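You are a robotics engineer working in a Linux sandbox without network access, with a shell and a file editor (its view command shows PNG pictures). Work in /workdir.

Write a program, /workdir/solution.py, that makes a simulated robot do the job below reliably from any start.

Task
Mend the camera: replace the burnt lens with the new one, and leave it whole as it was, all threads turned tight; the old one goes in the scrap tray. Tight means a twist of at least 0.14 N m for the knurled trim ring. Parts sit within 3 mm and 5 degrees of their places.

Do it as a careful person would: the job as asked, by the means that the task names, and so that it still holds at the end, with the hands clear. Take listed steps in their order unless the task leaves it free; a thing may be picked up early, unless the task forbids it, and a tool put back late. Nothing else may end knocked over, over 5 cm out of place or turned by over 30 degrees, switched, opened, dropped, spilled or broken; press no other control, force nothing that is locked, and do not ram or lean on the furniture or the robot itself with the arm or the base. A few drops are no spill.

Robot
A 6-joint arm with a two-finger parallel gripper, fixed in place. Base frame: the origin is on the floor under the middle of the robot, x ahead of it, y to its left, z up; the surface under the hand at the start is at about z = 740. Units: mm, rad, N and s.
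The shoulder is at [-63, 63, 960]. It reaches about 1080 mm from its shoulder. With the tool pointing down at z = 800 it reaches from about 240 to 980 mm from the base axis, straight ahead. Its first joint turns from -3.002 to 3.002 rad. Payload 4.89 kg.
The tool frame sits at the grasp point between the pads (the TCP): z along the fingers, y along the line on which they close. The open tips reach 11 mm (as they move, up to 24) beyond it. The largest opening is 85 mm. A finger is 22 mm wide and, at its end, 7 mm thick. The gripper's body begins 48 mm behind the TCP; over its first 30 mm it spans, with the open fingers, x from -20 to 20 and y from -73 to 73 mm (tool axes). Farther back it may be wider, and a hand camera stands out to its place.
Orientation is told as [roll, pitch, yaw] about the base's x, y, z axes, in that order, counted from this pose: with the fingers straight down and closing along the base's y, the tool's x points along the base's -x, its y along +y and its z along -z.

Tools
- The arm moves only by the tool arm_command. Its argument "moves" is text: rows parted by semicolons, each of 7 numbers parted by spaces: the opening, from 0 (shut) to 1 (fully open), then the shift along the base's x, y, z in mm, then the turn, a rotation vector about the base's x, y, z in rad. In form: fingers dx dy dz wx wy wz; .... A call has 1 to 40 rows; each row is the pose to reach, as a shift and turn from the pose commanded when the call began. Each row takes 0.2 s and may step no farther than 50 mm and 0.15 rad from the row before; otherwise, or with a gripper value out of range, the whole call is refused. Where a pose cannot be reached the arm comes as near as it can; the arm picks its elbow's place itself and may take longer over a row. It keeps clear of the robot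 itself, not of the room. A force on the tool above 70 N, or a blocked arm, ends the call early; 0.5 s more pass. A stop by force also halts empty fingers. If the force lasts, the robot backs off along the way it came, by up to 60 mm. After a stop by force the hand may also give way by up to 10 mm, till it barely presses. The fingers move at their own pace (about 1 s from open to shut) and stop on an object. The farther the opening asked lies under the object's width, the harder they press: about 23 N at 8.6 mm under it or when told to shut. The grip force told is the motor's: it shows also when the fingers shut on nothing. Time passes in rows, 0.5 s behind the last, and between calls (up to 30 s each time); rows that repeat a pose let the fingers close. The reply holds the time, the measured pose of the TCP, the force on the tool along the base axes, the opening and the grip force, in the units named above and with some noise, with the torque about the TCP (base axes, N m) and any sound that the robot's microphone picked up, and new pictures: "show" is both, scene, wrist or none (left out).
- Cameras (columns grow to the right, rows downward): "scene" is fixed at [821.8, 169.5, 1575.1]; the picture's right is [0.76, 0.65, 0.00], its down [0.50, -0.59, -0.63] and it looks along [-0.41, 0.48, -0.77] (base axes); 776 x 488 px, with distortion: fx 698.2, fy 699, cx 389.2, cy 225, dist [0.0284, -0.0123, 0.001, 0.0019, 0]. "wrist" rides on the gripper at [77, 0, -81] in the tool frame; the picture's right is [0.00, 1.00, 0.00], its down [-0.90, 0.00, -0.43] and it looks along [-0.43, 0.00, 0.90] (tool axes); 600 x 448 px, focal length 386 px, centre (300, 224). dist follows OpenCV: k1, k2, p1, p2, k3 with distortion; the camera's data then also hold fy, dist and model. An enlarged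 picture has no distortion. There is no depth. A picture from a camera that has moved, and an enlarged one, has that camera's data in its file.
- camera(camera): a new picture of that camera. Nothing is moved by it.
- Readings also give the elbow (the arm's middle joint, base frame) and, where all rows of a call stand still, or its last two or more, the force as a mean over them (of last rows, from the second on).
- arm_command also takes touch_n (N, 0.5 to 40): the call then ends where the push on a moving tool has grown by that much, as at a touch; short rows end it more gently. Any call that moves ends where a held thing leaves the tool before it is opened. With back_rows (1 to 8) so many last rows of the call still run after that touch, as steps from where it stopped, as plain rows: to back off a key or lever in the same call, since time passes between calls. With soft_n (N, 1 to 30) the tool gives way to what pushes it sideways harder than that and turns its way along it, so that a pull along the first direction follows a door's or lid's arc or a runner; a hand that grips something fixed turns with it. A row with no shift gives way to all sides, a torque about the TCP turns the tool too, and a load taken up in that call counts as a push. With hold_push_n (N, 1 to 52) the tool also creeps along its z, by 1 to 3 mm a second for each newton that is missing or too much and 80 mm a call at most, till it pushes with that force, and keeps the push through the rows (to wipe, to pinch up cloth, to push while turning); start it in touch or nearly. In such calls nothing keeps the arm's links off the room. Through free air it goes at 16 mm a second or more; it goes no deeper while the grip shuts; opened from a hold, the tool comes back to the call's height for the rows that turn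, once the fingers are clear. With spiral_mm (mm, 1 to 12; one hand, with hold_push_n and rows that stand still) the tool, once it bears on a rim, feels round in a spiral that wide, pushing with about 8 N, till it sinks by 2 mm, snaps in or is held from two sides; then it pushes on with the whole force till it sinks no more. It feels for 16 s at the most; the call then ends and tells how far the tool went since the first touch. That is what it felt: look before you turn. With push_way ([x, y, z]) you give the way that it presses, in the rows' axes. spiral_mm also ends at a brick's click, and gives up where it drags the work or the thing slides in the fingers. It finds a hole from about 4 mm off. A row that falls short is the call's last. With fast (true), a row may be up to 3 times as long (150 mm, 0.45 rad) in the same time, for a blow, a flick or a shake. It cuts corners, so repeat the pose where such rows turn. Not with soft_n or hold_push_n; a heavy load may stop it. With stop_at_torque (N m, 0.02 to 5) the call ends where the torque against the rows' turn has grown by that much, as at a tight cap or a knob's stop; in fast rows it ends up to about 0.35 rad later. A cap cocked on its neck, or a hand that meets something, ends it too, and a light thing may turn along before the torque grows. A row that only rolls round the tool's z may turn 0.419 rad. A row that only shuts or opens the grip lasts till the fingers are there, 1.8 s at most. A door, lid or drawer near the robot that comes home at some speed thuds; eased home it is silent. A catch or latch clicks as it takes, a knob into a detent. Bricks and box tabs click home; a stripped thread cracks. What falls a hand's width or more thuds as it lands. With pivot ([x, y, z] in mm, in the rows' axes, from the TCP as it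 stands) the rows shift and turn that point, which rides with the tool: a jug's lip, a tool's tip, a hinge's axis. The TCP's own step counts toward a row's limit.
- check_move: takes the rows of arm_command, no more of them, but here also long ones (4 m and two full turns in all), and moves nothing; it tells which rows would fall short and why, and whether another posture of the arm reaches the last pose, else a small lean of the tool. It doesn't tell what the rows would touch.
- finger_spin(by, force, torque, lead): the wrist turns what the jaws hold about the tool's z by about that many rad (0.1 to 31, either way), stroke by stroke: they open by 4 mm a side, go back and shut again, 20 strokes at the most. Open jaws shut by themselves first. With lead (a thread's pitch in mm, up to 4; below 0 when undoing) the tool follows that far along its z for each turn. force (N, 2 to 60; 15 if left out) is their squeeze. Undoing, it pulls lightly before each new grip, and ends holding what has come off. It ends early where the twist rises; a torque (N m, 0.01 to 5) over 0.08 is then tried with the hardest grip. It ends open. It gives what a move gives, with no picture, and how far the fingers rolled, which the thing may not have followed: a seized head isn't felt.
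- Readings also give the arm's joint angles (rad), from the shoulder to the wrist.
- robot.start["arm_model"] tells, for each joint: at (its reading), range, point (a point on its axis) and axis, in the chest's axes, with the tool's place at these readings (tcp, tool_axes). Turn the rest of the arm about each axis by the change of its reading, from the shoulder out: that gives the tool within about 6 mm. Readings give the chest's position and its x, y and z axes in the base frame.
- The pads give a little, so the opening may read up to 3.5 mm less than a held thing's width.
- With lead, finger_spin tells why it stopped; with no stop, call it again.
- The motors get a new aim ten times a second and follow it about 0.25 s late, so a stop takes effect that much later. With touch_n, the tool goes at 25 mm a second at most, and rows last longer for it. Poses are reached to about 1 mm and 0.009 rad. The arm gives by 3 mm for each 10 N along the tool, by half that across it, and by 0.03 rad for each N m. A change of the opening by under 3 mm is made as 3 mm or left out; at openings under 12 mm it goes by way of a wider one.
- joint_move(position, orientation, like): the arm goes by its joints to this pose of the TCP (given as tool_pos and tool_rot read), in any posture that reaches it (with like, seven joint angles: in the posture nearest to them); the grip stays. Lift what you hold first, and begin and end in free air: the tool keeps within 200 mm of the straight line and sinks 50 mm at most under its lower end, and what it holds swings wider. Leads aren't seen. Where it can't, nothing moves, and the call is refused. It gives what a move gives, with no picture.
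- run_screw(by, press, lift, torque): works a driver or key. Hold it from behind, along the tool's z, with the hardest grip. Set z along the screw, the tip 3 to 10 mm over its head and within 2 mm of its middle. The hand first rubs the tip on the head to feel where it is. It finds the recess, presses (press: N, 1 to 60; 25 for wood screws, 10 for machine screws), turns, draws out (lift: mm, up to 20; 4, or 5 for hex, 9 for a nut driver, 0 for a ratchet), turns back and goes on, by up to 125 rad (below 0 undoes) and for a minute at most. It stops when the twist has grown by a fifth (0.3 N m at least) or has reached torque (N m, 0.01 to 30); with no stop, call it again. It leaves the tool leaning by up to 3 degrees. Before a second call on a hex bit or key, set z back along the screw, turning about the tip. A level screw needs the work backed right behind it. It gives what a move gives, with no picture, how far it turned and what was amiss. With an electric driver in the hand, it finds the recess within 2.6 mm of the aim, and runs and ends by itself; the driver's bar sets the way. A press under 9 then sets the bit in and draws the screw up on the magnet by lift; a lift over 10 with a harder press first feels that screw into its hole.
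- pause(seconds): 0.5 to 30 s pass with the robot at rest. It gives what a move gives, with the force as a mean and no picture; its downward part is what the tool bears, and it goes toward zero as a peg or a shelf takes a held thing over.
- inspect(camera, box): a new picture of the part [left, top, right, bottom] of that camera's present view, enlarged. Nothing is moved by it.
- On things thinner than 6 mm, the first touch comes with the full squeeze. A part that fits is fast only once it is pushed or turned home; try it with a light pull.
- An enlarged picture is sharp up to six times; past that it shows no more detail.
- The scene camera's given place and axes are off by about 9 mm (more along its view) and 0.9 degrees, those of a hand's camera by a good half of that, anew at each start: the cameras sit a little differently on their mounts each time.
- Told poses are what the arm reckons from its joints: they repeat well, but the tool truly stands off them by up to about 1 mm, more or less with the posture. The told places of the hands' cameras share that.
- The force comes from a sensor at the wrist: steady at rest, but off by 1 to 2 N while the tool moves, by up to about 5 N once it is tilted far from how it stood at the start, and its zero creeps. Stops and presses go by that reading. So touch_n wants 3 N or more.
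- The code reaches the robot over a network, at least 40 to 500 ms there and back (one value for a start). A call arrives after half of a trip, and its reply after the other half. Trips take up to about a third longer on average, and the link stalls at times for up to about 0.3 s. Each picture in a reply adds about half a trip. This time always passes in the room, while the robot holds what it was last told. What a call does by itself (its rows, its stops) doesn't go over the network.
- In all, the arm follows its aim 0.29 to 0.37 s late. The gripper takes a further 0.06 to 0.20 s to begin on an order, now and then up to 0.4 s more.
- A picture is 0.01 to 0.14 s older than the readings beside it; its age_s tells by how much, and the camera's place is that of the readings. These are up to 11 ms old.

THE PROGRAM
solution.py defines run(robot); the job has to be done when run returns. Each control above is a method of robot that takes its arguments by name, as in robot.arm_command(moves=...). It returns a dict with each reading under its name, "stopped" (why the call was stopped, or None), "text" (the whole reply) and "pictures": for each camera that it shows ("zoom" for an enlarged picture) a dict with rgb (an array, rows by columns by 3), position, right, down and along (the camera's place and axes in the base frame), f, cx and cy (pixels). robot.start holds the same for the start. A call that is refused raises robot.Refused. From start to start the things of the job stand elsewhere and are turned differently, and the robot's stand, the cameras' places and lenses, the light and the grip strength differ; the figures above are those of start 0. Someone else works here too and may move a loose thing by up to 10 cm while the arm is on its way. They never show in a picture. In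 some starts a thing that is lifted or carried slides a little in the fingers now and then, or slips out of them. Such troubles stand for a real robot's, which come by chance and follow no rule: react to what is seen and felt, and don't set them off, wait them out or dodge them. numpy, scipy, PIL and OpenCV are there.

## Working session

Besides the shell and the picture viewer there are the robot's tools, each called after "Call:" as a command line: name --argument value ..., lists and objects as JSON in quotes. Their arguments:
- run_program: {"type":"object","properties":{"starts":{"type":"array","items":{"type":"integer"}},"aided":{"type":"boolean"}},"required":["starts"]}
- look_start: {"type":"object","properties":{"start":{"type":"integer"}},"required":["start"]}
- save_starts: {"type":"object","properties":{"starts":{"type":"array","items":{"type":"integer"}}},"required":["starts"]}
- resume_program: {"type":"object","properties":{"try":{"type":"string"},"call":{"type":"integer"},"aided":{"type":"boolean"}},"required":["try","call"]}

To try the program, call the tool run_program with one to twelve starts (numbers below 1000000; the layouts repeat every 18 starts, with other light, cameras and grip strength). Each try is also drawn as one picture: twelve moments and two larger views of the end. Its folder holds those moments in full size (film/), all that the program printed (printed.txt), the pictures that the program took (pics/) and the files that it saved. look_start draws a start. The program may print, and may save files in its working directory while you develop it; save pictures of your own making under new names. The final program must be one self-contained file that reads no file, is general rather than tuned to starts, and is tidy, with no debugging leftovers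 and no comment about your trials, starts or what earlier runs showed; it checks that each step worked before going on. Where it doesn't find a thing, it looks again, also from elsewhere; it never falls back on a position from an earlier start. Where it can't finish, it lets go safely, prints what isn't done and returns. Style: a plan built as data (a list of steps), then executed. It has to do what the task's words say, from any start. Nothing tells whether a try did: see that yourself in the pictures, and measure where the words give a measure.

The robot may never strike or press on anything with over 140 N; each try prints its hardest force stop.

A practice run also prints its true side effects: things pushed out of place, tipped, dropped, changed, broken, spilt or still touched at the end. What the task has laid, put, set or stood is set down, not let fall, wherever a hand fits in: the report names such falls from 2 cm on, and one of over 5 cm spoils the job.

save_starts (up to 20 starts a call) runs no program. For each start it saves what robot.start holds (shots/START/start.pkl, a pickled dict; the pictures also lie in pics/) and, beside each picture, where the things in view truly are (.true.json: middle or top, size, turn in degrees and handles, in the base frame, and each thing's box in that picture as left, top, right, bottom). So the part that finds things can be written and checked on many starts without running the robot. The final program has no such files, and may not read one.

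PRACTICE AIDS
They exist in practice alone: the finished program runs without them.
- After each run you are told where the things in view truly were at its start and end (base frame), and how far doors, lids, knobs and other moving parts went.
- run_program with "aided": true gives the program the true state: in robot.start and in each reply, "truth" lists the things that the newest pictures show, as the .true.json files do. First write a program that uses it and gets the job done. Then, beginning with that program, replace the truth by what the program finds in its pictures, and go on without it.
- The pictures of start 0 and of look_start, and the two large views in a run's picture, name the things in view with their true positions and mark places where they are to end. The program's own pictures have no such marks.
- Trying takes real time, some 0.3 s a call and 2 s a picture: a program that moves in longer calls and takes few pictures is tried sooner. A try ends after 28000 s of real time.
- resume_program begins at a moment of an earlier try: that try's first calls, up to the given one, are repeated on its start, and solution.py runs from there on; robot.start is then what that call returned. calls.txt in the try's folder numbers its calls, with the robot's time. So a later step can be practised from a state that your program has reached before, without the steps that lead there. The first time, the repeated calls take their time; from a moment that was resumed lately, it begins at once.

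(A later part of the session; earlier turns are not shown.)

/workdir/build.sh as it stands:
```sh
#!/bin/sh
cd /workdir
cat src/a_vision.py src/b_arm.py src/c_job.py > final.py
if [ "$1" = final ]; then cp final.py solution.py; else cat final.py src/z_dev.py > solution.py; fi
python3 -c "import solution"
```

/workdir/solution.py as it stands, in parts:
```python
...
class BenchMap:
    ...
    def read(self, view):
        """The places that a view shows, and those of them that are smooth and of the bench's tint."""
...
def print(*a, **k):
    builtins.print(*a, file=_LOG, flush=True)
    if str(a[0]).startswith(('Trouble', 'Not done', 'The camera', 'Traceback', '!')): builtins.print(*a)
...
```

```bash
cd /workdir && ./build.sh final && md5sum solution.py && grep -n "^==\|dome" runs/067_start4001/log.txt | cut -c1-190 | sed -n 5,45p; ls runs/065_start4003/pics | grep png | tr '\n' ' ' | fold -w 200; cat yaw1010.py
```

```text
3b1c588b1a68978702d392b1b5059f38  solution.py
10:== unscrew the trim ring @40 t=54 cpu=11
14:== lay the trim ring aside @52 t=138 cpu=11
21:== lay the dome aside @66 t=161 cpu=12
22:   check_mounted@70 dome <559.5 709.6 771.7 y-0 t0.0> q [0.87, 0.87]  TRUE [560.0, 710.0] foot 772.0 yaw 0.0 tilt 0
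23:   grip@77 dome [0.71 -0.15 28.10] pitch -0.2 roll -0.0 q [0.4, 0.44] gap 45.5 gf 7.2 <559.3 709.4 786.0 y-0 t0.1>  TRUE [560.0, 710.0] foot 786.0 yaw 0.0 tilt 0
25:   grip@82 dome [1.05 0.16 28.10] pitch -0.2 roll -0.0 q [0.7, 0.73] gap 45.5 gf 8.1 <498.6 519.2 799.1 y-0 t0.2>  TRUE [500.0, 520.0] foot 799.0 yaw 0.0 tilt 0
27:   release@86 dome [ -60.1 -189.     0.4]
28:   examine@89 dome <499.7 521.0 739.7 y-0 t0.0> q [0.75]  TRUE [500.0, 521.0] foot 740.0 yaw 0.0 tilt 0
29:== lay the lamp ring aside @89 t=195 cpu=13
37:== put the burnt lens in the scrap tray @111 t=226 cpu=14
47:== measure the empty socket @145 t=272 cpu=19
49:== put the new lens in @156 t=293 cpu=19
58:== put the lamp ring back @184 t=333 cpu=20
68:== put the dome back @209 t=370 cpu=22
70:   examine@217 dome <499.3 520.9 739.6 y-0 t0.0> q [0.75]  TRUE [500.0, 521.0] foot 740.0 yaw 0.0 tilt 0
71:   grip@223 dome [-0.08 0.12 27.57] pitch -0.2 roll 0.0 q [0.74, 0.75] gap 46.0 gf 7.7 <499.1 520.9 754.9 y-0 t0.2>  TRUE [500.0, 522.0] foot 755.0 yaw 0.0 tilt 0
72:   grip@226 dome [0.20 0.45 27.57] pitch -0.2 roll 0.0 q [0.42, 0.46] gap 46.0 gf 8.4 <559.1 709.3 798.3 y-0 t0.3>  TRUE [560.0, 710.0] foot 798.0 yaw 0.0 tilt 0
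74:   grip@228 dome [0.30 -0.12 27.57] pitch -0.2 roll 0.0 q [0.43, 0.4] gap 46.0 gf 8.2 <559.5 710.0 784.8 y-0 t0.3>  TRUE [560.0, 711.0] foot 785.0 yaw 0.0 tilt 0
76:   release@242 dome [-0.1  0.6 32. ]
77:   check_mounted@245 dome <559.6 710.4 771.7 y-0 t0.0> q [0.83, 0.83]  TRUE [561.0, 711.0] foot 772.0 yaw -3.0 tilt 0
78:== put the trim ring back @245 t=425 cpu=23
79:   check_mounted@247 dome <559.9 710.5 771.7 y-0 t0.0> q [0.87, 0.87]  TRUE [561.0, 711.0] foot 772.0 yaw -3.0 tilt 0
85:   dome@265 True [ 0.22  0.98 32.13] [0.88]  TRUE [561.0, 711.0] foot 772.0 yaw -3.0 tilt 0
90:== turn the trim ring tight @271 t=467 cpu=26
94:== see that the burnt lens is still in the tray @284 t=543 cpu=26
97:== take the hand away @290 t=548 cpu=27
000_scene.png 000_wrist.png 001_wrist.png 002_scene.png 006_wrist.png 007_zoom.png 010_zoom.png 013_zoom.png 015_zoom.png 019_zoom.png 022_zoom.png 026_wrist.png 027_zoom.png 028_zoom.png 032_wrist.pn
g 036_wrist.png 039_wrist.png 044_wrist.png 053_zoom.png 068_zoom.png 073_wrist.png 074_zoom.png 082_zoom.png 087_zoom.png 095_zoom.png 099_wrist.png 100_zoom.png 109_zoom.png 113_zoom.png 121_zoom.pn
g 125_wrist.png 126_zoom.png 134_zoom.png 139_zoom.png 146_zoom.png 150_zoom.png 152_zoom.png 160_zoom.png 165_zoom.png 166_zoom.png 171_zoom.png 174_zoom.png 176_zoom.png 179_zoom.png 185_zoom.png 19
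2_zoom.png 201_zoom.png 202_zoom.png 205_wrist.png 206_zoom.png 211_zoom.png 222_zoom.png 226_wrist.png 227_zoom.png 241_zoom.png 249_zoom.png 252_zoom.png 254_zoom.png 267_zoom.png 269_zoom.png 275_z
oom.png 280_wrist.png 281_zoom.png 282_zoom.png 287_zoom.png 295_zoom.png 298_zoom.png 301_zoom.png 315_zoom.png 318_zoom.png 323_zoom.png 330_zoom.png 333_zoom.png 335_zoom.png 356_zoom.png 358_zoom.
png 364_zoom.png 369_zoom.png 372_zoom.png 376_zoom.png 395_zoom.png 399_zoom.png 411_zoom.png 416_zoom.png 417_zoom.png import sys,json,glob
from dv import *
run=sys.argv[1]; ids=sys.argv[2:]
ims=[]
for i in ids:
    p=glob.glob(f'runs/{run}/pics/{i}_zoom.png')[0]
    im=cv2.imread(p); im=np.clip(im*(130/im.mean())**.7,0,255).astype(np.uint8)
    cv2.putText(im,i,(5,25),0,.8,(0,255,255),2); ims.append(cv2.resize(im,(450,336)))
while len(ims)%3: ims.append(ims[0]*0)
cv2.imwrite('m.png',np.vstack([np.hstack(ims[k:k+3]) for k in range(0,len(ims),3)]))
```

```bash
cd /workdir && python3 yaw1010.py 065_start4003 192 201 206 211 222 241 && echo ok
```

```text
ok
```

View /workdir/m.png

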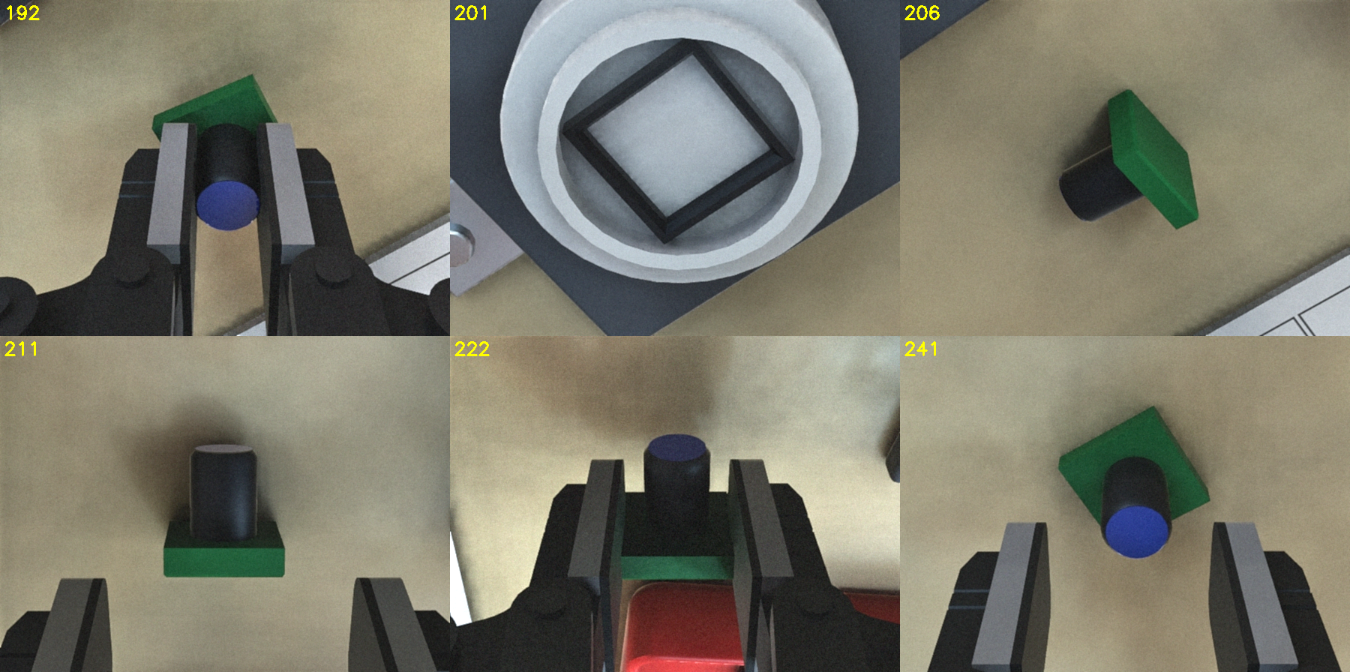

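```bash
cd /workdir && md5sum solution.py runs/066_start4022/solution.py && python3 -c "import ast;ast.parse(open('solution.py').read());print('parses')" && echo "file/debug use:" && grep -nE "open\(|imread|imwrite|pickle|truth|np\.load|time\.sleep|TODO" solution.py; echo "prints:"; grep -n "print(" solution.py; echo "long lines: $(awk 'length>120' solution.py | wc -l)"; grep -nE "^(import|from) " solution.py
```

```text
3b1c588b1a68978702d392b1b5059f38  solution.py
3b1c588b1a68978702d392b1b5059f38  runs/066_start4022/solution.py
parses
file/debug use:
prints:
1547:                print("Trouble:", trouble)
1590:            print("Not done:", "; ".join(description for description, *_ in steps[index:]))
1592:    print("The camera is mended.")
long lines: 0
6:from dataclasses import dataclass
7:from functools import partial
8:from itertools import product
9:from typing import Callable
11:import cv2
12:import numpy as np
13:from scipy import ndimage
14:from scipy.spatial import cKDTree
15:from scipy.spatial.transform import Rotation
```

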